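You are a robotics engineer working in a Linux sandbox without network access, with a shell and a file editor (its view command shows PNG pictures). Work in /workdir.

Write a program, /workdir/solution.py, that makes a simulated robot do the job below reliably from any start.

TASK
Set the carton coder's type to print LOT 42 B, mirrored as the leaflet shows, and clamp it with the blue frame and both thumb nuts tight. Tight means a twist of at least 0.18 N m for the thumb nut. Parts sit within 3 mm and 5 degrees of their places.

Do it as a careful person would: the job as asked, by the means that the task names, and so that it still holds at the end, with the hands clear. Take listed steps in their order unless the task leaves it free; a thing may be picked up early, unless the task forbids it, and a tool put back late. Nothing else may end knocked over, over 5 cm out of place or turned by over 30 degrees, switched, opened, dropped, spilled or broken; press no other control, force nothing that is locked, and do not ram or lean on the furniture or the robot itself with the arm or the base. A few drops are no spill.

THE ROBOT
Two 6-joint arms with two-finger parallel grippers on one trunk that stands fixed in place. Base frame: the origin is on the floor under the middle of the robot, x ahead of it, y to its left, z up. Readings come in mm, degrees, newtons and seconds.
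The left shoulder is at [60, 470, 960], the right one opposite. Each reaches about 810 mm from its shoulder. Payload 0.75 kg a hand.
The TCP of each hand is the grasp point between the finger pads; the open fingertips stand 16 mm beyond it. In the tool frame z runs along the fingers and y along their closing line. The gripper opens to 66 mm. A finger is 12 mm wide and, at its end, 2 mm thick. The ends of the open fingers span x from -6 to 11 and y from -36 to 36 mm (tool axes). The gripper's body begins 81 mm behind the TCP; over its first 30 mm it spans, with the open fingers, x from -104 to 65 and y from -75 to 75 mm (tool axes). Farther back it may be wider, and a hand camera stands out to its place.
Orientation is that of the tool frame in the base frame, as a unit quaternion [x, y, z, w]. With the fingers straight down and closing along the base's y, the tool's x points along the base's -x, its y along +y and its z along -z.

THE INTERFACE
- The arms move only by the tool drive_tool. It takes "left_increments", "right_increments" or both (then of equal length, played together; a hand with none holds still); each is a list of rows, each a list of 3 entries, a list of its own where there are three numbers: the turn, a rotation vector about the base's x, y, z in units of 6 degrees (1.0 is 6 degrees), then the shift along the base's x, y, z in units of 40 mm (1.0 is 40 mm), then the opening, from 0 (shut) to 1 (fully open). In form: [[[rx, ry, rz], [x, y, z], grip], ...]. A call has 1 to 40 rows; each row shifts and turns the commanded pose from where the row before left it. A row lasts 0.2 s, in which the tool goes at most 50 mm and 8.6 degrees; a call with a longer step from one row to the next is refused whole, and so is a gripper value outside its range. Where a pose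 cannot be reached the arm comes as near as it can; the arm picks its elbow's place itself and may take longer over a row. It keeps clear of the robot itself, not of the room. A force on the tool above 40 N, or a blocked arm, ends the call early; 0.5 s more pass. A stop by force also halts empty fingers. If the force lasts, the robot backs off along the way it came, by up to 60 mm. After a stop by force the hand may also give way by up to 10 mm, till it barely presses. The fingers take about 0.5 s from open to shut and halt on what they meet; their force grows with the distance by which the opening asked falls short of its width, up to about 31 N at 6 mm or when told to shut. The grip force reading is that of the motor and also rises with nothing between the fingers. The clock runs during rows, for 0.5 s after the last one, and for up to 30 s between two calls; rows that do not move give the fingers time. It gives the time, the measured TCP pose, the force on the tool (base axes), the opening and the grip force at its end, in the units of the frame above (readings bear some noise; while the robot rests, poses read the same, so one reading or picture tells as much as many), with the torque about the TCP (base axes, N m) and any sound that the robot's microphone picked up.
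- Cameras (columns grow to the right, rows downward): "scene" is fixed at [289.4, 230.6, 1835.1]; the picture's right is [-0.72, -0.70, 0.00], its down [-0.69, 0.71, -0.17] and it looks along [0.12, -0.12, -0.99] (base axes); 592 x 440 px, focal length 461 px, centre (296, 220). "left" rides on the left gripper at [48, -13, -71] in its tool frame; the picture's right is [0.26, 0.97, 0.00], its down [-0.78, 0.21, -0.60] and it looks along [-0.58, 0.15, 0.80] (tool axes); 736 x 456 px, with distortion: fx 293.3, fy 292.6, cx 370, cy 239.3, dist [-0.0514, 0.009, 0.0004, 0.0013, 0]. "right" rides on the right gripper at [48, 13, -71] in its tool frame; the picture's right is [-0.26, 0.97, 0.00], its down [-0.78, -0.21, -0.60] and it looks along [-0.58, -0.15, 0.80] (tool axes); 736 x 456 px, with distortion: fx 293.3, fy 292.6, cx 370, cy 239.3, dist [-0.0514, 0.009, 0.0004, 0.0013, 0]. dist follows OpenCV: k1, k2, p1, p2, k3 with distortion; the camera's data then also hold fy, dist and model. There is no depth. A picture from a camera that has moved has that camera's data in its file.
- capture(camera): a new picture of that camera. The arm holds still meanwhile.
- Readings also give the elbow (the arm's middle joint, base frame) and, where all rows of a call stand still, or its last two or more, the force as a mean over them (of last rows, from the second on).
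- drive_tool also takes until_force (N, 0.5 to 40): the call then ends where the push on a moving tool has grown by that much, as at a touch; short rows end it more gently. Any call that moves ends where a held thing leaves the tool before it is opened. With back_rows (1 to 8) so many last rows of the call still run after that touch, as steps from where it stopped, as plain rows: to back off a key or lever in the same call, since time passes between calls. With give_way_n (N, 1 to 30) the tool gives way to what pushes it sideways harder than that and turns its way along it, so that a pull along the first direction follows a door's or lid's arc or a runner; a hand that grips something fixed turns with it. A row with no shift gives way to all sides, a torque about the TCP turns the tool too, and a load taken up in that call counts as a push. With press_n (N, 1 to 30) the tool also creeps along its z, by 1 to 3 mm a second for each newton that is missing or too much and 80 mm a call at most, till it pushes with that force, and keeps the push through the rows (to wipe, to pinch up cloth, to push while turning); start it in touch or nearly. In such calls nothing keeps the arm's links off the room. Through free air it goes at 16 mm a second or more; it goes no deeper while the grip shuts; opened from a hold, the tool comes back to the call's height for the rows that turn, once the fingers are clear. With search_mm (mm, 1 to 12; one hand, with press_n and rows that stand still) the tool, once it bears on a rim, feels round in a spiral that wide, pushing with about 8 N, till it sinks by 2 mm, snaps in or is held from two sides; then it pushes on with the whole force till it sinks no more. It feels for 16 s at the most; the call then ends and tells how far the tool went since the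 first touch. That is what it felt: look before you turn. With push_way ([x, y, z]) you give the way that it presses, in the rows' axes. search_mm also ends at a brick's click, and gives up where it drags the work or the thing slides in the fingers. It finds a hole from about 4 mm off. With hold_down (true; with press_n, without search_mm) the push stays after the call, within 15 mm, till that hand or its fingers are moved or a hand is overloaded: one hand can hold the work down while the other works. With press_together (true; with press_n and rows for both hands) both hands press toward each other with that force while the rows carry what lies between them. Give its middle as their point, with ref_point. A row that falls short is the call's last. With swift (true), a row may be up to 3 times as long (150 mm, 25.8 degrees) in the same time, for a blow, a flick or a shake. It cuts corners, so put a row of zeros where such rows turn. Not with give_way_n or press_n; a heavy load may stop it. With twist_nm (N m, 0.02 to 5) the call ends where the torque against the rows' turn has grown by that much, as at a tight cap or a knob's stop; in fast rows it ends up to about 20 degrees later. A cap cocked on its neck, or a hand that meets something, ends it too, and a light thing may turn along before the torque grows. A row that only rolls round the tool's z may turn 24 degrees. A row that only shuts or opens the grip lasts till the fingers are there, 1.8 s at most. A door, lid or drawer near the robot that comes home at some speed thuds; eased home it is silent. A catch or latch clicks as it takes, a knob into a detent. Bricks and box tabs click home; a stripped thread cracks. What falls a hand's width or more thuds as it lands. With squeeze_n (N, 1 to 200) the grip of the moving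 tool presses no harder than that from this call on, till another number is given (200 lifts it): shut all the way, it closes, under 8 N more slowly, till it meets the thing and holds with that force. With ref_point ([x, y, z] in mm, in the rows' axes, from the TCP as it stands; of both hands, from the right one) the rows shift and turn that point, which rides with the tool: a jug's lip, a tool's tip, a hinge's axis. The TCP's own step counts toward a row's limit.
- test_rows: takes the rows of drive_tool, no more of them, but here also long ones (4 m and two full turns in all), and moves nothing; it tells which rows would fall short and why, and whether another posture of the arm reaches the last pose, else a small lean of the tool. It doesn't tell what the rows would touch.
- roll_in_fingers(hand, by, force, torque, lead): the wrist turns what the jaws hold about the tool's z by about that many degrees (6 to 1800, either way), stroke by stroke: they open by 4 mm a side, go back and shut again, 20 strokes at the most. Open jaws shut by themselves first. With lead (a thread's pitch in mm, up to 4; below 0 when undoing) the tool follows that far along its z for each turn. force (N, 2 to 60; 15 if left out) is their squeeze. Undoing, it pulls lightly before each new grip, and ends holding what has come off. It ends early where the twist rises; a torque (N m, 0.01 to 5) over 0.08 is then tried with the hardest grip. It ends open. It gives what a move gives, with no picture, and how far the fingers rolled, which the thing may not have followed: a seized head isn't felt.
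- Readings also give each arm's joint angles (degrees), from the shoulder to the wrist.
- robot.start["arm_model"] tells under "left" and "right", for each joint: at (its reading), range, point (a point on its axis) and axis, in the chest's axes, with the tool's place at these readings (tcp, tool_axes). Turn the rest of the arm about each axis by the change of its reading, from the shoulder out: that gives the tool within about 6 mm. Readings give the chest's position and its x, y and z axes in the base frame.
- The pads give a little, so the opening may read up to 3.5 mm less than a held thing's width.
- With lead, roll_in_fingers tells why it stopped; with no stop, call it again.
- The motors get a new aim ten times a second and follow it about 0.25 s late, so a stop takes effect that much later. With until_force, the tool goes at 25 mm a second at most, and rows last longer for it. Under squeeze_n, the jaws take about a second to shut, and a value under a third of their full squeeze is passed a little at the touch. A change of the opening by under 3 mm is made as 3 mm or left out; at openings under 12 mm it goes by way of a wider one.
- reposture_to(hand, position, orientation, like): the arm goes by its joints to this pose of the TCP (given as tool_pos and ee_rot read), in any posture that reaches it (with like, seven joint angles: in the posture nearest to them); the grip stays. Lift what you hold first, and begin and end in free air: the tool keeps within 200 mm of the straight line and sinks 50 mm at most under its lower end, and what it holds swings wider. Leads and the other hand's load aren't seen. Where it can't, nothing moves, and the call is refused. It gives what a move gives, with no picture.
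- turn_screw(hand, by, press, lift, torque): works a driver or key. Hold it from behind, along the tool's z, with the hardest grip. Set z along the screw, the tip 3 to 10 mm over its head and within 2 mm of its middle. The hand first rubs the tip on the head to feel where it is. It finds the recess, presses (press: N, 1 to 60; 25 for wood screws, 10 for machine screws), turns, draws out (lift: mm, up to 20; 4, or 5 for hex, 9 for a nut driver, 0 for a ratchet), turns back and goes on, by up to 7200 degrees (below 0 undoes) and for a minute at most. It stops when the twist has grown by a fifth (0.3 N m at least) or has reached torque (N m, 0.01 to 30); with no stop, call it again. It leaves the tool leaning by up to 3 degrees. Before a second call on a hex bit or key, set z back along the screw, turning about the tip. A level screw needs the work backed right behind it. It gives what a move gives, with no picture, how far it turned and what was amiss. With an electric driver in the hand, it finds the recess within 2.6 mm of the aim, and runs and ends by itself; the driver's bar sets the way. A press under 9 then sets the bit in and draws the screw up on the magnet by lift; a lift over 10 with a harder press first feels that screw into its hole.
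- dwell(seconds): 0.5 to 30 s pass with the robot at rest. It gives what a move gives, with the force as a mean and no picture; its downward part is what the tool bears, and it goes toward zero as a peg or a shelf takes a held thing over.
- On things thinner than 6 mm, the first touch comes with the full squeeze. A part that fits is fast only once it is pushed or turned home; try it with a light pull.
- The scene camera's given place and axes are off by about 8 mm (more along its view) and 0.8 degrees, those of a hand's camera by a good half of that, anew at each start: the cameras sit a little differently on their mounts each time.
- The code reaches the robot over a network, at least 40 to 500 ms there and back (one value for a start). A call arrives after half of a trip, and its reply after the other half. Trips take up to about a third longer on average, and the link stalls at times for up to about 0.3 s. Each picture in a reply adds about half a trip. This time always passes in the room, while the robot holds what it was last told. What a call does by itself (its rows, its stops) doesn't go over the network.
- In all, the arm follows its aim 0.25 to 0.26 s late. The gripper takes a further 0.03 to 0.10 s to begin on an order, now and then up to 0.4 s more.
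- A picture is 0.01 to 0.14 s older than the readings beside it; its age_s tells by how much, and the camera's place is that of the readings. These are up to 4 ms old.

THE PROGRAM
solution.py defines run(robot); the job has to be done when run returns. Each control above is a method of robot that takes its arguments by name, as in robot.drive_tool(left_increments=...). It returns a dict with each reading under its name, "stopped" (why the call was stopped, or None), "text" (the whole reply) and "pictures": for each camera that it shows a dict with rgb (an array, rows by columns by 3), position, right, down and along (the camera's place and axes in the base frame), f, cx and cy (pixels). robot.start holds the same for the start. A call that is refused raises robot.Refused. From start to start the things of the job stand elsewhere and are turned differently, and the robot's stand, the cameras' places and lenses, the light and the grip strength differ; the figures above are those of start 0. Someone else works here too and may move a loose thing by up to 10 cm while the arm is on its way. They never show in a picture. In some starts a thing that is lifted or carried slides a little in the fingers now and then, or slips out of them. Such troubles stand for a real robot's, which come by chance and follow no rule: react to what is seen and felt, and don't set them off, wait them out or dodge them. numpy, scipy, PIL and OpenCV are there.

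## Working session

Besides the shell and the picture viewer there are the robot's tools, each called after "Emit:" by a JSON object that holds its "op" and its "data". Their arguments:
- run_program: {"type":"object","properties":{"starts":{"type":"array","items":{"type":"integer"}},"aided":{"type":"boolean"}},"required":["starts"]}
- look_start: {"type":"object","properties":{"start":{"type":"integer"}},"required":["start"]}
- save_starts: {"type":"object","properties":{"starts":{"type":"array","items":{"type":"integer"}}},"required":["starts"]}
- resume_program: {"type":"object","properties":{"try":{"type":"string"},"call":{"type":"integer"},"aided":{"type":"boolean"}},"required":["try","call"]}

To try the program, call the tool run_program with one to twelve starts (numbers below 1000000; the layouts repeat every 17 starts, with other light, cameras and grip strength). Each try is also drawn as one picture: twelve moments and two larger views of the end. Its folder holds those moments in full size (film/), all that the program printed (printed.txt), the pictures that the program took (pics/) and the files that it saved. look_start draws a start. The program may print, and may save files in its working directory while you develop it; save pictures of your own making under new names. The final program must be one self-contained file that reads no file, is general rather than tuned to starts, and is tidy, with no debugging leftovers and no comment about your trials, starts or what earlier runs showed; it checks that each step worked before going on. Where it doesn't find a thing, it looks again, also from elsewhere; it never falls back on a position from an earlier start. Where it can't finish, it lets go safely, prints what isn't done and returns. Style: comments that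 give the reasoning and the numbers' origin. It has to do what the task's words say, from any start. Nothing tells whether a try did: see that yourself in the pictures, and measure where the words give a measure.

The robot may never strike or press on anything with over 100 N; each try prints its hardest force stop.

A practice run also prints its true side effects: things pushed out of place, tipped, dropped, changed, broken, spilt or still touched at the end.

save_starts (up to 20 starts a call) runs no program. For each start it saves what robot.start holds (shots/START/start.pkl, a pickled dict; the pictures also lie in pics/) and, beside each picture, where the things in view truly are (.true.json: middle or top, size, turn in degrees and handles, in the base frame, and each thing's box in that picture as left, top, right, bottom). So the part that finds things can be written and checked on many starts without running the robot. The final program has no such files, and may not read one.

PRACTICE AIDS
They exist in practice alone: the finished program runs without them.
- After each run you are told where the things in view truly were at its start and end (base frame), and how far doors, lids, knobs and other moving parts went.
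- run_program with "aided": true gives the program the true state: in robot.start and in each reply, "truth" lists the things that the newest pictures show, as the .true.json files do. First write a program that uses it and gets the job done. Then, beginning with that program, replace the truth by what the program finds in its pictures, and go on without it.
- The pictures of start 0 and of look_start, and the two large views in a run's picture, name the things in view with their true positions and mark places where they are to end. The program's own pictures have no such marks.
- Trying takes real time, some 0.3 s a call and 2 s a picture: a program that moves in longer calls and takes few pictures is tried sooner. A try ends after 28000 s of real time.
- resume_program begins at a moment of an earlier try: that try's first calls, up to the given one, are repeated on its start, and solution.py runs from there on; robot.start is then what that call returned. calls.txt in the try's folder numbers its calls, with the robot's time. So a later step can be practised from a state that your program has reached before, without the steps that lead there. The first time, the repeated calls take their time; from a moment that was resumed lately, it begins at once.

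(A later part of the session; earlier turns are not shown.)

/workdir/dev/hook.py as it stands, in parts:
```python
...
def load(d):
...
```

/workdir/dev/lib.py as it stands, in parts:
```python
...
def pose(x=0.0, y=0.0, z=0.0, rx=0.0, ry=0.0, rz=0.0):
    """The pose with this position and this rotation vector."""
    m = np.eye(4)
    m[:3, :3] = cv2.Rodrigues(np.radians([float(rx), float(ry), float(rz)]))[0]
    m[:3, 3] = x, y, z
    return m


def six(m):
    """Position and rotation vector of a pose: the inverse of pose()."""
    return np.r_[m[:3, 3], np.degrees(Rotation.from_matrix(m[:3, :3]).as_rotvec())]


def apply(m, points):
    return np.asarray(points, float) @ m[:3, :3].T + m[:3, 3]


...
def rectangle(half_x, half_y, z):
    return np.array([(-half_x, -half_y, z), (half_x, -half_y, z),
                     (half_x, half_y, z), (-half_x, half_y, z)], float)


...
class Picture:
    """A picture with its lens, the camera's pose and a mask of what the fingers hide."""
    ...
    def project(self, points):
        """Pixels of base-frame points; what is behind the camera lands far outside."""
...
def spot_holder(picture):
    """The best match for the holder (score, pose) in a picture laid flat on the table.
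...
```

Emit:
{"op": "run_program", "data": {"starts": [1017,1018,1019,1020,1021,1022,1023,1024,1025,1026,1027,1028]}}

```text
start 1017: the program ran to its end; ended at 1566 s after 732 calls; force stops 0; side effects: none; picture: runs/052_start1017/film.png
truly, at the start (base frame, mm): letter b type block middle [314.0, -94.0, 762.0], turned 18.0 degrees; figure two type block middle [398.0, 351.0, 762.0], turned -142.0 degrees; figure four type block middle [511.0, 205.0, 762.0], turned 121.0 degrees; word lot type block middle [574.0, 112.0, 764.0], turned 54.0 degrees; clamp frame middle [375.0, -219.0, 763.0], turned -89.0 degrees; thumb nut middle [458.0, 35.0, 760.0], turned 152.0 degrees; thumb nut middle [407.0, -92.0, 760.0], turned 61.0 degrees; frame rest middle [375.0, -219.0, 754.0], turned -89.0 degrees; figure one type block middle [394.0, 120.0, 770.0], turned -94.0 degrees; figure seven type block middle [388.0, 30.0, 770.0], turned -94.0 degrees; type board middle [395.0, 135.0, 752.0], turned -94.0 degrees; letter a type block middle [402.0, 235.0, 770.0], turned -94.0 degrees; type holder middle [519.0, -48.0, 770.0], turned -94.0 degrees; leaflet middle [547.0, -369.0, 881.0], turned -139.0 degrees; rear open box tuck flap middle [728.0, -150.0, 920.0], turned to 62.0 degrees (shut 10.0, open 80.0)
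truly, at the end (base frame, mm): letter b type block middle [524.0, 29.0, 776.0], turned -94.0 degrees; figure two type block middle [523.0, 13.0, 776.0], turned -94.0 degrees; figure four type block middle [522.0, -2.0, 776.0], turned -94.0 degrees; word lot type block middle [521.0, -28.0, 776.0], turned -94.0 degrees; clamp frame middle [523.0, -3.0, 773.0], turned 86.0 degrees; thumb nut middle [517.0, -73.0, 788.0], turned 47.0 degrees; thumb nut middle [526.0, 67.0, 788.0], turned -49.0 degrees; leaflet middle [547.0, -369.0, 881.0], turned -139.0 degrees; letter a type block middle [402.0, 235.0, 770.0], turned -94.0 degrees; frame rest middle [376.0, -218.0, 754.0], turned -89.0 degrees
truly, parts that move: rear open box tuck flap turns from 10 (shut) to 80 (open) degrees: 62 at the start, 62 to 62 on the way, 62 at the end; rear open box lid turns from 0 (shut) to 115 (open) degrees: 115 at the start, 115 to 115 on the way, 115 at the end; rear open box right dust flap turns from 0 (shut) to 150 (open) degrees: 112 at the start, 112 to 112 on the way, 112 at the end

start 1018: the program ran to its end; ended at 1515 s after 650 calls; force stops 0; side effects: none; picture: runs/052_start1018/film.png
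truly, at the start (base frame, mm): letter b type block middle [411.0, 165.0, 765.0], turned -128.0 degrees; figure two type block middle [345.0, -72.0, 759.0], turned 169.0 degrees; figure four type block middle [403.0, 27.0, 765.0], turned 86.0 degrees; word lot type block middle [527.0, 287.0, 765.0], turned -167.0 degrees; clamp frame middle [299.0, -196.0, 767.0], turned -94.0 degrees; thumb nut middle [445.0, 112.0, 764.0], turned -105.0 degrees; thumb nut middle [446.0, 231.0, 764.0], turned -132.0 degrees; figure seven type block middle [345.0, 15.0, 773.0], turned -96.0 degrees; figure one type block middle [354.0, 106.0, 773.0], turned -96.0 degrees; letter a type block middle [366.0, 220.0, 773.0], turned -96.0 degrees; frame rest middle [299.0, -196.0, 758.0], turned -94.0 degrees; type board middle [356.0, 121.0, 756.0], turned -96.0 degrees; type holder middle [473.0, -67.0, 774.0], turned -96.0 degrees; leaflet middle [489.0, -389.0, 885.0], turned -141.0 degrees; rear open box tuck flap middle [678.0, -177.0, 924.0], turned to 62.0 degrees (shut 10.0, open 80.0); marker pen middle [613.0, 167.0, 761.0], turned 2.0 degrees
truly, at the end (base frame, mm): letter b type block middle [481.0, 10.0, 779.0], turned -96.0 degrees; figure two type block middle [479.0, -6.0, 779.0], turned -96.0 degrees; figure four type block middle [477.0, -21.0, 779.0], turned -96.0 degrees; word lot type block middle [475.0, -47.0, 779.0], turned -96.0 degrees; clamp frame middle [478.0, -23.0, 777.0], turned 84.0 degrees; thumb nut middle [470.0, -92.0, 791.0], turned -168.0 degrees; thumb nut middle [485.0, 47.0, 792.0], turned -34.0 degrees; leaflet middle [489.0, -389.0, 885.0], turned -141.0 degrees; letter a type block middle [366.0, 220.0, 773.0], turned -96.0 degrees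; frame rest middle [300.0, -196.0, 758.0], turned -94.0 degrees
truly, parts that move: rear open box tuck flap turns from 10 (shut) to 80 (open) degrees: 62 at the start, 62 to 62 on the way, 62 at the end; rear open box lid turns from 0 (shut) to 115 (open) degrees: 115 at the start, 115 to 115 on the way, 115 at the end; rear open box right dust flap turns from 0 (shut) to 150 (open) degrees: 112 at the start, 112 to 112 on the way, 112 at the end

start 1019: the program ran to its end; ended at 1366 s after 650 calls; force stops 0; side effects: none; picture: runs/052_start1019/film.png
truly, at the start (base frame, mm): letter b type block middle [403.0, 157.0, 767.0], turned -106.0 degrees; figure two type block middle [405.0, 27.0, 767.0], turned 139.0 degrees; figure four type block middle [394.0, 73.0, 767.0], turned -147.0 degrees; word lot type block middle [478.0, 179.0, 767.0], turned -71.0 degrees; clamp frame middle [395.0, -188.0, 768.0], turned -80.0 degrees; thumb nut middle [371.0, 276.0, 765.0], turned -177.0 degrees; thumb nut middle [479.0, 295.0, 765.0], turned 104.0 degrees; figure one type block middle [332.0, 119.0, 775.0], turned -81.0 degrees; letter a type block middle [313.0, 233.0, 775.0], turned -81.0 degrees; figure seven type block middle [347.0, 30.0, 775.0], turned -81.0 degrees; type board middle [329.0, 134.0, 757.0], turned -81.0 degrees; frame rest middle [395.0, -188.0, 759.0], turned -80.0 degrees; type holder middle [491.0, -17.0, 775.0], turned -81.0 degrees; marker pen middle [566.0, 247.0, 762.0], turned 17.0 degrees; marker cap middle [549.0, 296.0, 761.0], turned 17.0 degrees; leaflet middle [590.0, -323.0, 886.0], turned -126.0 degrees
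truly, at the end (base frame, mm): letter b type block middle [479.0, 60.0, 781.0], turned -81.0 degrees; figure two type block middle [482.0, 44.0, 781.0], turned -81.0 degrees; figure four type block middle [484.0, 29.0, 781.0], turned -81.0 degrees; word lot type block middle [488.0, 3.0, 781.0], turned -81.0 degrees; clamp frame middle [484.0, 29.0, 778.0], turned 99.0 degrees; thumb nut middle [473.0, 97.0, 793.0], turned -11.0 degrees; thumb nut middle [495.0, -41.0, 793.0], turned 102.0 degrees; letter a type block middle [313.0, 233.0, 775.0], turned -81.0 degrees; leaflet middle [590.0, -323.0, 886.0], turned -126.0 degrees; frame rest middle [396.0, -188.0, 759.0], turned -82.0 degrees; marker cap middle [549.0, 296.0, 761.0], turned 17.0 degrees
truly, parts that move: rear open box tuck flap turns from 10 (shut) to 80 (open) degrees: 62 at the start, 62 to 62 on the way, 62 at the end; rear open box lid turns from 0 (shut) to 115 (open) degrees: 115 at the start, 115 to 115 on the way, 115 at the end; rear open box right dust flap turns from 0 (shut) to 150 (open) degrees: 112 at the start, 112 to 112 on the way, 112 at the end
Trying again: the right arm halted: stopped in row 5 (right hand): the held thing left the tool; the commanded pose is now the measured one
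Trying again: the nut is not where it was

start 1020: the program ran to its end; ended at 1589 s after 671 calls; force stops 0; side effects: none; picture: runs/052_start1020/film.png
truly, at the start (base frame, mm): letter b type block middle [279.0, -136.0, 771.0], turned -45.0 degrees; figure two type block middle [380.0, 313.0, 771.0], turned 47.0 degrees; figure four type block middle [404.0, -85.0, 771.0], turned 132.0 degrees; word lot type block middle [476.0, 200.0, 771.0], turned -160.0 degrees; clamp frame middle [344.0, -258.0, 772.0], turned -85.0 degrees; thumb nut middle [403.0, 194.0, 769.0], turned 73.0 degrees; thumb nut middle [475.0, 292.0, 769.0], turned -128.0 degrees; figure one type block middle [341.0, 75.0, 779.0], turned -91.0 degrees; figure seven type block middle [339.0, -16.0, 779.0], turned -91.0 degrees; type board middle [341.0, 90.0, 761.0], turned -91.0 degrees; letter a type block middle [344.0, 190.0, 779.0], turned -91.0 degrees; frame rest middle [344.0, -258.0, 763.0], turned -85.0 degrees; leaflet middle [513.0, -407.0, 890.0], turned -136.0 degrees; type holder middle [472.0, -88.0, 779.0], turned -91.0 degrees; rear open box tuck flap middle [685.0, -181.0, 929.0], turned to 62.0 degrees (shut 10.0, open 80.0); marker pen middle [594.0, 157.0, 766.0], turned 7.0 degrees
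truly, at the end (base frame, mm): letter b type block middle [475.0, -9.0, 785.0], turned -91.0 degrees; figure two type block middle [474.0, -25.0, 785.0], turned -91.0 degrees; figure four type block middle [474.0, -41.0, 785.0], turned -91.0 degrees; word lot type block middle [473.0, -66.0, 785.0], turned -91.0 degrees; clamp frame middle [474.0, -43.0, 782.0], turned -91.0 degrees; thumb nut middle [472.0, -113.0, 797.0], turned 121.0 degrees; thumb nut middle [475.0, 27.0, 797.0], turned 43.0 degrees; leaflet middle [513.0, -407.0, 890.0], turned -136.0 degrees; frame rest middle [344.0, -257.0, 763.0], turned -85.0 degrees; letter a type block middle [344.0, 190.0, 779.0], turned -91.0 degrees
truly, parts that move: rear open box tuck flap turns from 10 (shut) to 80 (open) degrees: 62 at the start, 62 to 62 on the way, 62 at the end; rear open box lid turns from 0 (shut) to 115 (open) degrees: 115 at the start, 115 to 115 on the way, 115 at the end; rear open box right dust flap turns from 0 (shut) to 150 (open) degrees: 112 at the start, 112 to 112 on the way, 112 at the end; rear open box left dust flap turns from 0 (shut) to 150 (open) degrees: 112 at the start, 112 to 112 on the way, 112 at the end

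start 1021: the program ran to its end; ended at 1618 s after 756 calls; force stops 0; side effects: none; picture: runs/052_start1021/film.png
truly, at the start (base frame, mm): letter b type block middle [510.0, 46.0, 757.0], turned -119.0 degrees; figure two type block middle [463.0, 118.0, 757.0], turned -29.0 degrees; figure four type block middle [452.0, -96.0, 759.0], turned -109.0 degrees; word lot type block middle [312.0, 143.0, 757.0], turned 81.0 degrees; clamp frame middle [365.0, -240.0, 758.0], turned -69.0 degrees; thumb nut middle [487.0, 286.0, 755.0], turned 19.0 degrees; thumb nut middle [482.0, 218.0, 755.0], turned -107.0 degrees; letter a type block middle [365.0, 156.0, 765.0], turned -90.0 degrees; figure one type block middle [366.0, 41.0, 765.0], turned -90.0 degrees; type board middle [366.0, 56.0, 747.0], turned -90.0 degrees; figure seven type block middle [367.0, -50.0, 765.0], turned -90.0 degrees; frame rest middle [365.0, -240.0, 749.0], turned -69.0 degrees; type holder middle [502.0, -118.0, 765.0], turned -90.0 degrees; marker cap middle [608.0, 182.0, 751.0], turned 8.0 degrees; marker pen middle [616.0, 130.0, 752.0], turned 8.0 degrees; leaflet middle [553.0, -436.0, 876.0], turned -135.0 degrees
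truly, at the end (base frame, mm): letter b type block middle [502.0, -39.0, 771.0], turned -90.0 degrees; figure two type block middle [502.0, -55.0, 771.0], turned -90.0 degrees; figure four type block middle [502.0, -70.0, 771.0], turned -90.0 degrees; word lot type block middle [502.0, -97.0, 771.0], turned -90.0 degrees; clamp frame middle [503.0, -73.0, 768.0], turned -90.0 degrees; thumb nut middle [501.0, -3.0, 783.0], turned -85.0 degrees; thumb nut middle [502.0, -143.0, 783.0], turned 139.0 degrees; leaflet middle [553.0, -436.0, 876.0], turned -135.0 degrees; frame rest middle [365.0, -241.0, 749.0], turned -69.0 degrees; letter a type block middle [365.0, 156.0, 765.0], turned -90.0 degrees
truly, parts that move: rear open box tuck flap turns from 10 (shut) to 80 (open) degrees: 62 at the start, 62 to 62 on the way, 62 at the end; rear open box lid turns from 0 (shut) to 115 (open) degrees: 115 at the start, 115 to 115 on the way, 115 at the end; rear open box right dust flap turns from 0 (shut) to 150 (open) degrees: 112 at the start, 112 to 112 on the way, 112 at the end
Trying again: the left arm halted: stopped in row 7 (left hand): the held thing left the tool; the commanded pose is now the measured one

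start 1022: the program ran to its end; ended at 1347 s after 596 calls; force stops 0; side effects: none; picture: runs/052_start1022/film.png
truly, at the start (base frame, mm): letter b type block middle [367.0, -79.0, 762.0], turned 40.0 degrees; figure two type block middle [432.0, 119.0, 754.0], turned 112.0 degrees; figure four type block middle [291.0, -78.0, 754.0], turned -99.0 degrees; word lot type block middle [503.0, 137.0, 754.0], turned -72.0 degrees; clamp frame middle [364.0, -211.0, 756.0], turned -75.0 degrees; thumb nut middle [410.0, 204.0, 753.0], turned 64.0 degrees; thumb nut middle [266.0, 66.0, 753.0], turned -175.0 degrees; figure one type block middle [334.0, 43.0, 762.0], turned -84.0 degrees; type board middle [333.0, 58.0, 745.0], turned -84.0 degrees; letter a type block middle [322.0, 157.0, 762.0], turned -84.0 degrees; figure seven type block middle [344.0, -47.0, 762.0], turned -84.0 degrees; leaflet middle [576.0, -386.0, 874.0], turned -127.0 degrees; type holder middle [484.0, -77.0, 763.0], turned -82.0 degrees; frame rest middle [364.0, -211.0, 747.0], turned -75.0 degrees; marker pen middle [565.0, 184.0, 750.0], turned 16.0 degrees; marker cap middle [549.0, 234.0, 749.0], turned 16.0 degrees
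truly, at the end (base frame, mm): letter b type block middle [473.0, 1.0, 768.0], turned -82.0 degrees; figure two type block middle [475.0, -16.0, 768.0], turned -82.0 degrees; figure four type block middle [478.0, -31.0, 768.0], turned -82.0 degrees; word lot type block middle [481.0, -57.0, 768.0], turned -82.0 degrees; clamp frame middle [479.0, -33.0, 766.0], turned -82.0 degrees; thumb nut middle [468.0, 36.0, 781.0], turned -8.0 degrees; thumb nut middle [487.0, -102.0, 780.0], turned 25.0 degrees; leaflet middle [576.0, -386.0, 874.0], turned -127.0 degrees; frame rest middle [364.0, -212.0, 747.0], turned -75.0 degrees; letter a type block middle [322.0, 157.0, 762.0], turned -84.0 degrees
truly, parts that move: rear open box tuck flap turns from 10 (shut) to 80 (open) degrees: 62 at the start, 62 to 62 on the way, 62 at the end; rear open box lid turns from 0 (shut) to 115 (open) degrees: 115 at the start, 115 to 115 on the way, 115 at the end; rear open box right dust flap turns from 0 (shut) to 150 (open) degrees: 112 at the start, 112 to 112 on the way, 112 at the end; rear open box left dust flap turns from 0 (shut) to 150 (open) degrees: 112 at the start, 112 to 112 on the way, 112 at the end

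start 1023: the program ran to its end; ended at 1855 s after 712 calls; force stops 0; side effects: none; picture: runs/052_start1023/film.png
truly, at the start (base frame, mm): letter b type block middle [458.0, 53.0, 769.0], turned 38.0 degrees; figure two type block middle [547.0, 26.0, 769.0], turned -71.0 degrees; figure four type block middle [563.0, 80.0, 769.0], turned -143.0 degrees; word lot type block middle [434.0, 210.0, 769.0], turned 150.0 degrees; clamp frame middle [318.0, -279.0, 770.0], turned -91.0 degrees; thumb nut middle [465.0, 105.0, 767.0], turned 141.0 degrees; thumb nut middle [406.0, -188.0, 767.0], turned -30.0 degrees; figure one type block middle [370.0, -2.0, 777.0], turned -98.0 degrees; letter a type block middle [386.0, 112.0, 777.0], turned -98.0 degrees; type board middle [372.0, 13.0, 759.0], turned -98.0 degrees; frame rest middle [318.0, -279.0, 761.0], turned -91.0 degrees; figure seven type block middle [358.0, -92.0, 777.0], turned -98.0 degrees; type holder middle [482.0, -179.0, 777.0], turned -98.0 degrees; leaflet middle [487.0, -500.0, 888.0], turned -143.0 degrees; rear open box tuck flap middle [684.0, -295.0, 927.0], turned to 62.0 degrees (shut 10.0, open 80.0); rear open box lid middle [703.0, -295.0, 870.0], turned to 115.0 degrees (shut 0.0, open 115.0)
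truly, at the end (base frame, mm): letter b type block middle [494.0, -100.0, 783.0], turned -98.0 degrees; figure two type block middle [491.0, -116.0, 783.0], turned -98.0 degrees; figure four type block middle [489.0, -132.0, 783.0], turned -98.0 degrees; word lot type block middle [486.0, -157.0, 783.0], turned -98.0 degrees; clamp frame middle [490.0, -133.0, 780.0], turned 82.0 degrees; thumb nut middle [498.0, -64.0, 795.0], turned -6.0 degrees; thumb nut middle [479.0, -203.0, 795.0], turned -91.0 degrees; leaflet middle [487.0, -500.0, 888.0], turned -143.0 degrees; frame rest middle [317.0, -280.0, 761.0], turned -91.0 degrees
truly, parts that move: rear open box tuck flap turns from 10 (shut) to 80 (open) degrees: 62 at the start, 62 to 62 on the way, 62 at the end; rear open box lid turns from 0 (shut) to 115 (open) degrees: 115 at the start, 115 to 115 on the way, 115 at the end; rear open box right dust flap turns from 0 (shut) to 150 (open) degrees: 112 at the start, 112 to 112 on the way, 112 at the end
Trying again: the nut is not where it was

start 1024: the program ran to its end; ended at 1458 s after 677 calls; force stops 0; side effects: none; picture: runs/052_start1024/film.png
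truly, at the start (base frame, mm): letter b type block middle [514.0, 331.0, 766.0], turned -36.0 degrees; figure two type block middle [307.0, 47.0, 766.0], turned -136.0 degrees; figure four type block middle [404.0, 147.0, 766.0], turned -20.0 degrees; word lot type block middle [477.0, 202.0, 766.0], turned 78.0 degrees; clamp frame middle [418.0, -260.0, 768.0], turned -106.0 degrees; thumb nut middle [441.0, -16.0, 765.0], turned -73.0 degrees; thumb nut middle [452.0, 107.0, 765.0], turned 113.0 degrees; figure seven type block middle [379.0, -43.0, 774.0], turned -82.0 degrees; letter a type block middle [352.0, 161.0, 774.0], turned -82.0 degrees; figure one type block middle [367.0, 47.0, 774.0], turned -82.0 degrees; type board middle [365.0, 62.0, 757.0], turned -82.0 degrees; type holder middle [522.0, -93.0, 775.0], turned -82.0 degrees; frame rest middle [418.0, -260.0, 759.0], turned -106.0 degrees; marker cap middle [590.0, 218.0, 761.0], turned 16.0 degrees; marker pen middle [605.0, 168.0, 762.0], turned 16.0 degrees; rear open box tuck flap middle [747.0, -152.0, 925.0], turned to 62.0 degrees (shut 10.0, open 80.0)
truly, at the end (base frame, mm): letter b type block middle [513.0, -16.0, 780.0], turned -83.0 degrees; figure two type block middle [515.0, -32.0, 780.0], turned -83.0 degrees; figure four type block middle [517.0, -47.0, 780.0], turned -83.0 degrees; word lot type block middle [520.0, -73.0, 780.0], turned -83.0 degrees; clamp frame middle [517.0, -48.0, 778.0], turned 97.0 degrees; thumb nut middle [525.0, -118.0, 792.0], turned 178.0 degrees; thumb nut middle [507.0, 21.0, 793.0], turned -82.0 degrees; frame rest middle [418.0, -260.0, 759.0], turned -106.0 degrees; leaflet middle [612.0, -402.0, 886.0], turned -127.0 degrees; letter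 a type block middle [352.0, 161.0, 774.0], turned -82.0 degrees
truly, parts that move: rear open box tuck flap turns from 10 (shut) to 80 (open) degrees: 62 at the start, 62 to 62 on the way, 62 at the end; rear open box lid turns from 0 (shut) to 115 (open) degrees: 115 at the start, 115 to 115 on the way, 115 at the end; rear open box right dust flap turns from 0 (shut) to 150 (open) degrees: 112 at the start, 112 to 112 on the way, 112 at the end

start 1025: the program ran to its end; ended at 762 s after 435 calls; force stops 0; side effects: none; picture: runs/052_start1025/film.png
truly, at the start (base frame, mm): letter b type block middle [351.0, 422.0, 768.0], turned 160.0 degrees; figure two type block middle [449.0, 275.0, 771.0], turned -54.0 degrees; figure four type block middle [488.0, 283.0, 771.0], turned 15.0 degrees; word lot type block middle [429.0, 111.0, 771.0], turned 8.0 degrees; clamp frame middle [401.0, -129.0, 773.0], turned -88.0 degrees; thumb nut middle [412.0, 451.0, 770.0], turned 51.0 degrees; thumb nut middle [544.0, 256.0, 770.0], turned -97.0 degrees; letter a type block middle [355.0, 317.0, 779.0], turned -86.0 degrees; figure seven type block middle [371.0, 111.0, 779.0], turned -86.0 degrees; frame rest middle [401.0, -129.0, 764.0], turned -88.0 degrees; marker cap middle [595.0, 360.0, 766.0], turned 12.0 degrees; figure one type block middle [364.0, 202.0, 779.0], turned -86.0 degrees; type board middle [363.0, 217.0, 762.0], turned -86.0 degrees; marker pen middle [607.0, 309.0, 767.0], turned 12.0 degrees; type holder middle [511.0, 53.0, 779.0], turned -86.0 degrees; leaflet middle [584.0, -260.0, 890.0], turned -131.0 degrees
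truly, at the end (base frame, mm): letter b type block middle [351.0, 422.0, 768.0], turned 160.0 degrees; figure two type block middle [465.0, 345.0, 771.0], turned -42.0 degrees; figure four type block middle [507.0, 97.0, 785.0], turned 94.0 degrees; word lot type block middle [505.0, 124.0, 785.0], turned 94.0 degrees; clamp frame middle [401.0, -129.0, 773.0], turned -88.0 degrees; thumb nut middle [412.0, 451.0, 770.0], turned 51.0 degrees; thumb nut middle [544.0, 256.0, 770.0], turned -97.0 degrees; letter a type block middle [355.0, 317.0, 779.0], turned -86.0 degrees; figure one type block middle [364.0, 202.0, 779.0], turned -86.0 degrees; type board middle [363.0, 217.0, 762.0], turned -86.0 degrees
truly, parts that move: rear open box tuck flap turns from 10 (shut) to 80 (open) degrees: 62 at the start, 62 to 62 on the way, 62 at the end; rear open box lid turns from 0 (shut) to 115 (open) degrees: 115 at the start, 115 to 115 on the way, 115 at the end; rear open box right dust flap turns from 0 (shut) to 150 (open) degrees: 112 at the start, 112 to 112 on the way, 112 at the end; rear open box left dust flap turns from 0 (shut) to 150 (open) degrees: 112 at the start, 112 to 112 on the way, 112 at the end
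Trying again: the 2 is not where it was
Trying again: no hand gets at the 2
Trying again: no hand gets at the 2
Trying again: no hand gets at the 2
Trying again: no hand gets at the 2
Trying again: no hand gets at the 2
Trying again: no hand gets at the 2
Trying again: no hand gets at the 2
Trying again: no hand gets at the 2
Giving up: no hand gets at the 2.  Not done: the 2 is not in its place, the B is not in its place, the frame is not in its place, the nut is not in its place, the nut is not in its place, a nut is not tight, a nut is not tight.

start 1026: the program ran to its end; ended at 1687 s after 662 calls; force stops 0; side effects: none; picture: runs/052_start1026/film.png
truly, at the start (base frame, mm): letter b type block middle [445.0, 145.0, 754.0], turned 17.0 degrees; figure two type block middle [487.0, 109.0, 748.0], turned 44.0 degrees; figure four type block middle [509.0, 134.0, 754.0], turned 179.0 degrees; word lot type block middle [271.0, -37.0, 754.0], turned -169.0 degrees; clamp frame middle [358.0, -155.0, 756.0], turned -81.0 degrees; thumb nut middle [526.0, 84.0, 753.0], turned 147.0 degrees; thumb nut middle [402.0, 3.0, 753.0], turned -114.0 degrees; letter a type block middle [380.0, 228.0, 762.0], turned -101.0 degrees; figure one type block middle [359.0, 115.0, 762.0], turned -101.0 degrees; type board middle [361.0, 130.0, 745.0], turned -101.0 degrees; figure seven type block middle [341.0, 26.0, 762.0], turned -101.0 degrees; frame rest middle [358.0, -155.0, 747.0], turned -81.0 degrees; type holder middle [461.0, -68.0, 763.0], turned -101.0 degrees; marker pen middle [622.0, 153.0, 750.0], turned -3.0 degrees; marker cap middle [624.0, 205.0, 749.0], turned -3.0 degrees; rear open box tuck flap middle [655.0, -195.0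, 913.0], turned to 62.0 degrees (shut 10.0, open 80.0)
truly, at the end (base frame, mm): letter b type block middle [476.0, 10.0, 768.0], turned -101.0 degrees; figure two type block middle [473.0, -6.0, 768.0], turned -101.0 degrees; figure four type block middle [470.0, -22.0, 768.0], turned -101.0 degrees; word lot type block middle [465.0, -48.0, 768.0], turned -101.0 degrees; clamp frame middle [470.0, -24.0, 766.0], turned 79.0 degrees; thumb nut middle [483.0, 45.0, 781.0], turned 103.0 degrees; thumb nut middle [456.0, -92.0, 781.0], turned -26.0 degrees; leaflet middle [448.0, -389.0, 874.0], turned -146.0 degrees; letter a type block middle [380.0, 228.0, 762.0], turned -101.0 degrees; sweet sachet middle [475.0, -676.0, 744.0], turned -121.0 degrees; sweet sachet middle [485.0, -687.0, 750.0], turned -114.0 degrees
truly, parts that move: rear open box tuck flap turns from 10 (shut) to 80 (open) degrees: 62 at the start, 62 to 62 on the way, 62 at the end; rear open box lid turns from 0 (shut) to 115 (open) degrees: 115 at the start, 115 to 115 on the way, 115 at the end; rear open box right dust flap turns from 0 (shut) to 150 (open) degrees: 112 at the start, 112 to 112 on the way, 112 at the end

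start 1027: the program ran to its end; ended at 1719 s after 755 calls; force stops 0; side effects: none; picture: runs/052_start1027/film.png
truly, at the start (base frame, mm): letter b type block middle [530.0, 203.0, 768.0], turned -89.0 degrees; figure two type block middle [528.0, 128.0, 768.0], turned -76.0 degrees; figure four type block middle [456.0, 51.0, 768.0], turned -172.0 degrees; word lot type block middle [451.0, 258.0, 768.0], turned 97.0 degrees; clamp frame middle [366.0, -210.0, 769.0], turned -88.0 degrees; thumb nut middle [458.0, 113.0, 766.0], turned -41.0 degrees; thumb nut middle [320.0, 173.0, 766.0], turned 27.0 degrees; letter a type block middle [386.0, 205.0, 776.0], turned -88.0 degrees; frame rest middle [366.0, -210.0, 760.0], turned -88.0 degrees; figure one type block middle [390.0, 90.0, 776.0], turned -88.0 degrees; type board middle [390.0, 105.0, 758.0], turned -88.0 degrees; figure seven type block middle [394.0, -1.0, 776.0], turned -88.0 degrees; type holder middle [531.0, -65.0, 776.0], turned -88.0 degrees; leaflet middle [591.0, -381.0, 887.0], turned -133.0 degrees; marker cap middle [628.0, 238.0, 763.0], turned 10.0 degrees; rear open box tuck flap middle [749.0, -145.0, 926.0], turned to 62.0 degrees (shut 10.0, open 80.0)
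truly, at the end (base frame, mm): letter b type block middle [529.0, 15.0, 782.0], turned -88.0 degrees; figure two type block middle [529.0, -3.0, 782.0], turned -88.0 degrees; figure four type block middle [530.0, -18.0, 782.0], turned -88.0 degrees; word lot type block middle [531.0, -44.0, 782.0], turned -89.0 degrees; clamp frame middle [530.0, -19.0, 779.0], turned -88.0 degrees; thumb nut middle [532.0, -89.0, 794.0], turned 145.0 degrees; thumb nut middle [527.0, 50.0, 794.0], turned 127.0 degrees; frame rest middle [364.0, -211.0, 760.0], turned -88.0 degrees; leaflet middle [591.0, -381.0, 887.0], turned -133.0 degrees; letter a type block middle [386.0, 205.0, 776.0], turned -88.0 degrees
truly, parts that move: rear open box tuck flap turns from 10 (shut) to 80 (open) degrees: 62 at the start, 62 to 62 on the way, 62 at the end; rear open box lid turns from 0 (shut) to 115 (open) degrees: 115 at the start, 115 to 115 on the way, 115 at the end; rear open box right dust flap turns from 0 (shut) to 150 (open) degrees: 112 at the start, 112 to 112 on the way, 112 at the end
Trying again: the left arm halted: stopped in row 6 (left hand): the held thing left the tool; the commanded pose is now the measured one

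start 1028: the program ran to its end; ended at 1493 s after 636 calls; force stops 0; side effects: none; picture: runs/052_start1028/film.png
truly, at the start (base frame, mm): letter b type block middle [269.0, 337.0, 757.0], turned 138.0 degrees; figure two type block middle [412.0, 192.0, 757.0], turned -34.0 degrees; figure four type block middle [367.0, 143.0, 757.0], turned -90.0 degrees; word lot type block middle [419.0, 298.0, 757.0], turned 44.0 degrees; clamp frame middle [366.0, -228.0, 758.0], turned -71.0 degrees; thumb nut middle [339.0, 332.0, 755.0], turned 52.0 degrees; thumb nut middle [243.0, 281.0, 755.0], turned -100.0 degrees; figure seven type block middle [324.0, -2.0, 765.0], turned -85.0 degrees; type holder middle [465.0, -58.0, 765.0], turned -85.0 degrees; figure one type block middle [316.0, 89.0, 765.0], turned -85.0 degrees; type board middle [314.0, 104.0, 747.0], turned -85.0 degrees; frame rest middle [366.0, -228.0, 749.0], turned -71.0 degrees; letter a type block middle [305.0, 203.0, 765.0], turned -85.0 degrees; marker cap middle [545.0, 249.0, 752.0], turned 13.0 degrees; marker pen middle [558.0, 199.0, 752.0], turned 13.0 degrees; rear open box tuck flap middle [687.0, -127.0, 915.0], turned to 62.0 degrees (shut 10.0, open 80.0)
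truly, at the end (base frame, mm): letter b type block middle [458.0, 20.0, 771.0], turned -86.0 degrees; figure two type block middle [459.0, 4.0, 771.0], turned -86.0 degrees; figure four type block middle [461.0, -12.0, 771.0], turned -85.0 degrees; word lot type block middle [463.0, -38.0, 771.0], turned -85.0 degrees; clamp frame middle [461.0, -14.0, 768.0], turned -85.0 degrees; thumb nut middle [467.0, -83.0, 783.0], turned 141.0 degrees; thumb nut middle [455.0, 56.0, 783.0], turned -164.0 degrees; leaflet middle [542.0, -371.0, 876.0], turned -130.0 degrees; letter a type block middle [305.0, 203.0, 765.0], turned -85.0 degrees; frame rest middle [368.0, -227.0, 749.0], turned -71.0 degrees
truly, parts that move: rear open box tuck flap turns from 10 (shut) to 80 (open) degrees: 62 at the start, 62 to 62 on the way, 62 at the end; rear open box lid turns from 0 (shut) to 115 (open) degrees: 115 at the start, 115 to 115 on the way, 115 at the end; rear open box right dust flap turns from 0 (shut) to 150 (open) degrees: 112 at the start, 112 to 112 on the way, 112 at the end; rear open box left dust flap turns from 0 (shut) to 150 (open) degrees: 112 at the start, 112 to 112 on the way, 112 at the end
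Trying again: the left arm halted: stopped in row 10 (left hand): the held thing left the tool; the commanded pose is now the measured one
Trying again: the right arm halted: stopped in row 7 (right hand): the held thing left the tool; the commanded pose is now the measured one
```

```bash
cd /workdir && head -12 runs/052_start1025/out.txt | cut -c1-170; ls runs/052_start1025/pics | grep png | head -12 | tr '\n' ' '; cat > tmp/h1.py <<'E'
import sys;sys.path.insert(0,'dev')
from lib import *
import hook,glob
np.set_printoptions(suppress=True,precision=2,linewidth=200)
d=sorted(glob.glob('runs/*'+sys.argv[1]))[-1];I=[]
for i,(n,k,r) in enumerate(hook.load(d)):
    if n=='capture':
        p=Picture(r['pictures'][k['camera']]);s,m=spot_holder(p);print(i,k,s,six(m))
        im=p.rgb[...,::-1].copy()
        for at,hx,hy in((0,102,40),(138,35,10)): cv2.polylines(im,[np.int32(p.project(apply(m@pose(at),rectangle(hx,hy,10))))],True,(0,0,255),1)
        I.append(cv2.resize(im,(736,456)))
    if len(I)==4:break
cv2.imwrite('tmp/a.png',np.vstack([np.hstack(I[:2]),np.hstack(I[2:])]))
E
python3 tmp/h1.py start1025
```

```text
[9 13s] holder left 1.00 175 [-0.62 -1.08  9.4  -0.81  1.09  1.7 ] [-28.  44.  51. -29.  92. -32.]
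[11 19s] holder left 0.98 208 [ 2.91 -3.47 -0.22 -0.46 -1.79  0.33] [ -45.   35.   86.   14.   31. -159.]
[14 29s] holder left 0.99 194 [-0.81 -0.25  0.37 -0.09  0.06  0.03] [-44.  27.  81.  10.  54. 152.]
[16 34s] holder left 0.98 204 [ 0.03  0.03 -0.72 -0.08 -0.03 -0.04] [-52.  51.  56.  29.  81.  26.]
[18 40s] holder left 0.99 209 [ 0.1  -0.18 -0.06 -0.15  0.02 -0.03] [-25.  38.  87. -58.  48. -55.]
[20 44s] holder left 0.87 178 [-0.73 -0.03  0.14  0.16 -0.04  0.03] [ -50.   50.   56.   21.   64. -158.]
[22 47s] holder left 0.97 191 [ 0.29 -0.14  0.07 -0.15  0.03 -0.05] [ -28.   48.   63.  -30.   59. -150.]
[27 58s] holder right 0.99 198 [ 3.53 -6.15  1.19 -1.91  0.01 -0.23] [ 47.  44.  49.  13.  60. 108.]
[29 67s] holder right 0.99 203 [ 0.08 -1.32  0.61 -0.42 -0.3   0.1 ] [  45.   46.   51.   14.   56. -164.]
[32 77s] holder right 0.97 205 [-2.31 -1.85 -0.39 -0.29  0.03 -0.35] [43. 34. 85. 42. 26. 99.]
[34 80s] holder right 0.98 208 [ 0.32 -0.29  0.35  0.16  0.18  0.12] [42. 61. 40. 40. 52. 92.]
[36 82s] holder right 0.93 198 [ 0.29 -0.11  0.65  0.09 -0.18  0.03] [36. 44. 65. 46. 50. 79.]
000_left.png 000_right.png 000_scene.png 003_scene.png 005_left.png 008_left.png 009_left.png 010_left.png 013_left.png 017_left.png 020_left.png 023_left.png 3 {'camera': 'scene'} 0.7011163234710693 [522. 100. 750.   0.   0. -84.]
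5 {'camera': 'left'} 0.46612250804901123 [507.  94. 750.  -0.  -0. -90.]
7 {'camera': 'left'} 0.5404638648033142 [507.  91. 750.  -0.  -0. -90.]
8 {'camera': 'left'} 0.541054368019104 [507.  91. 750.  -0.  -0. -90.]
```

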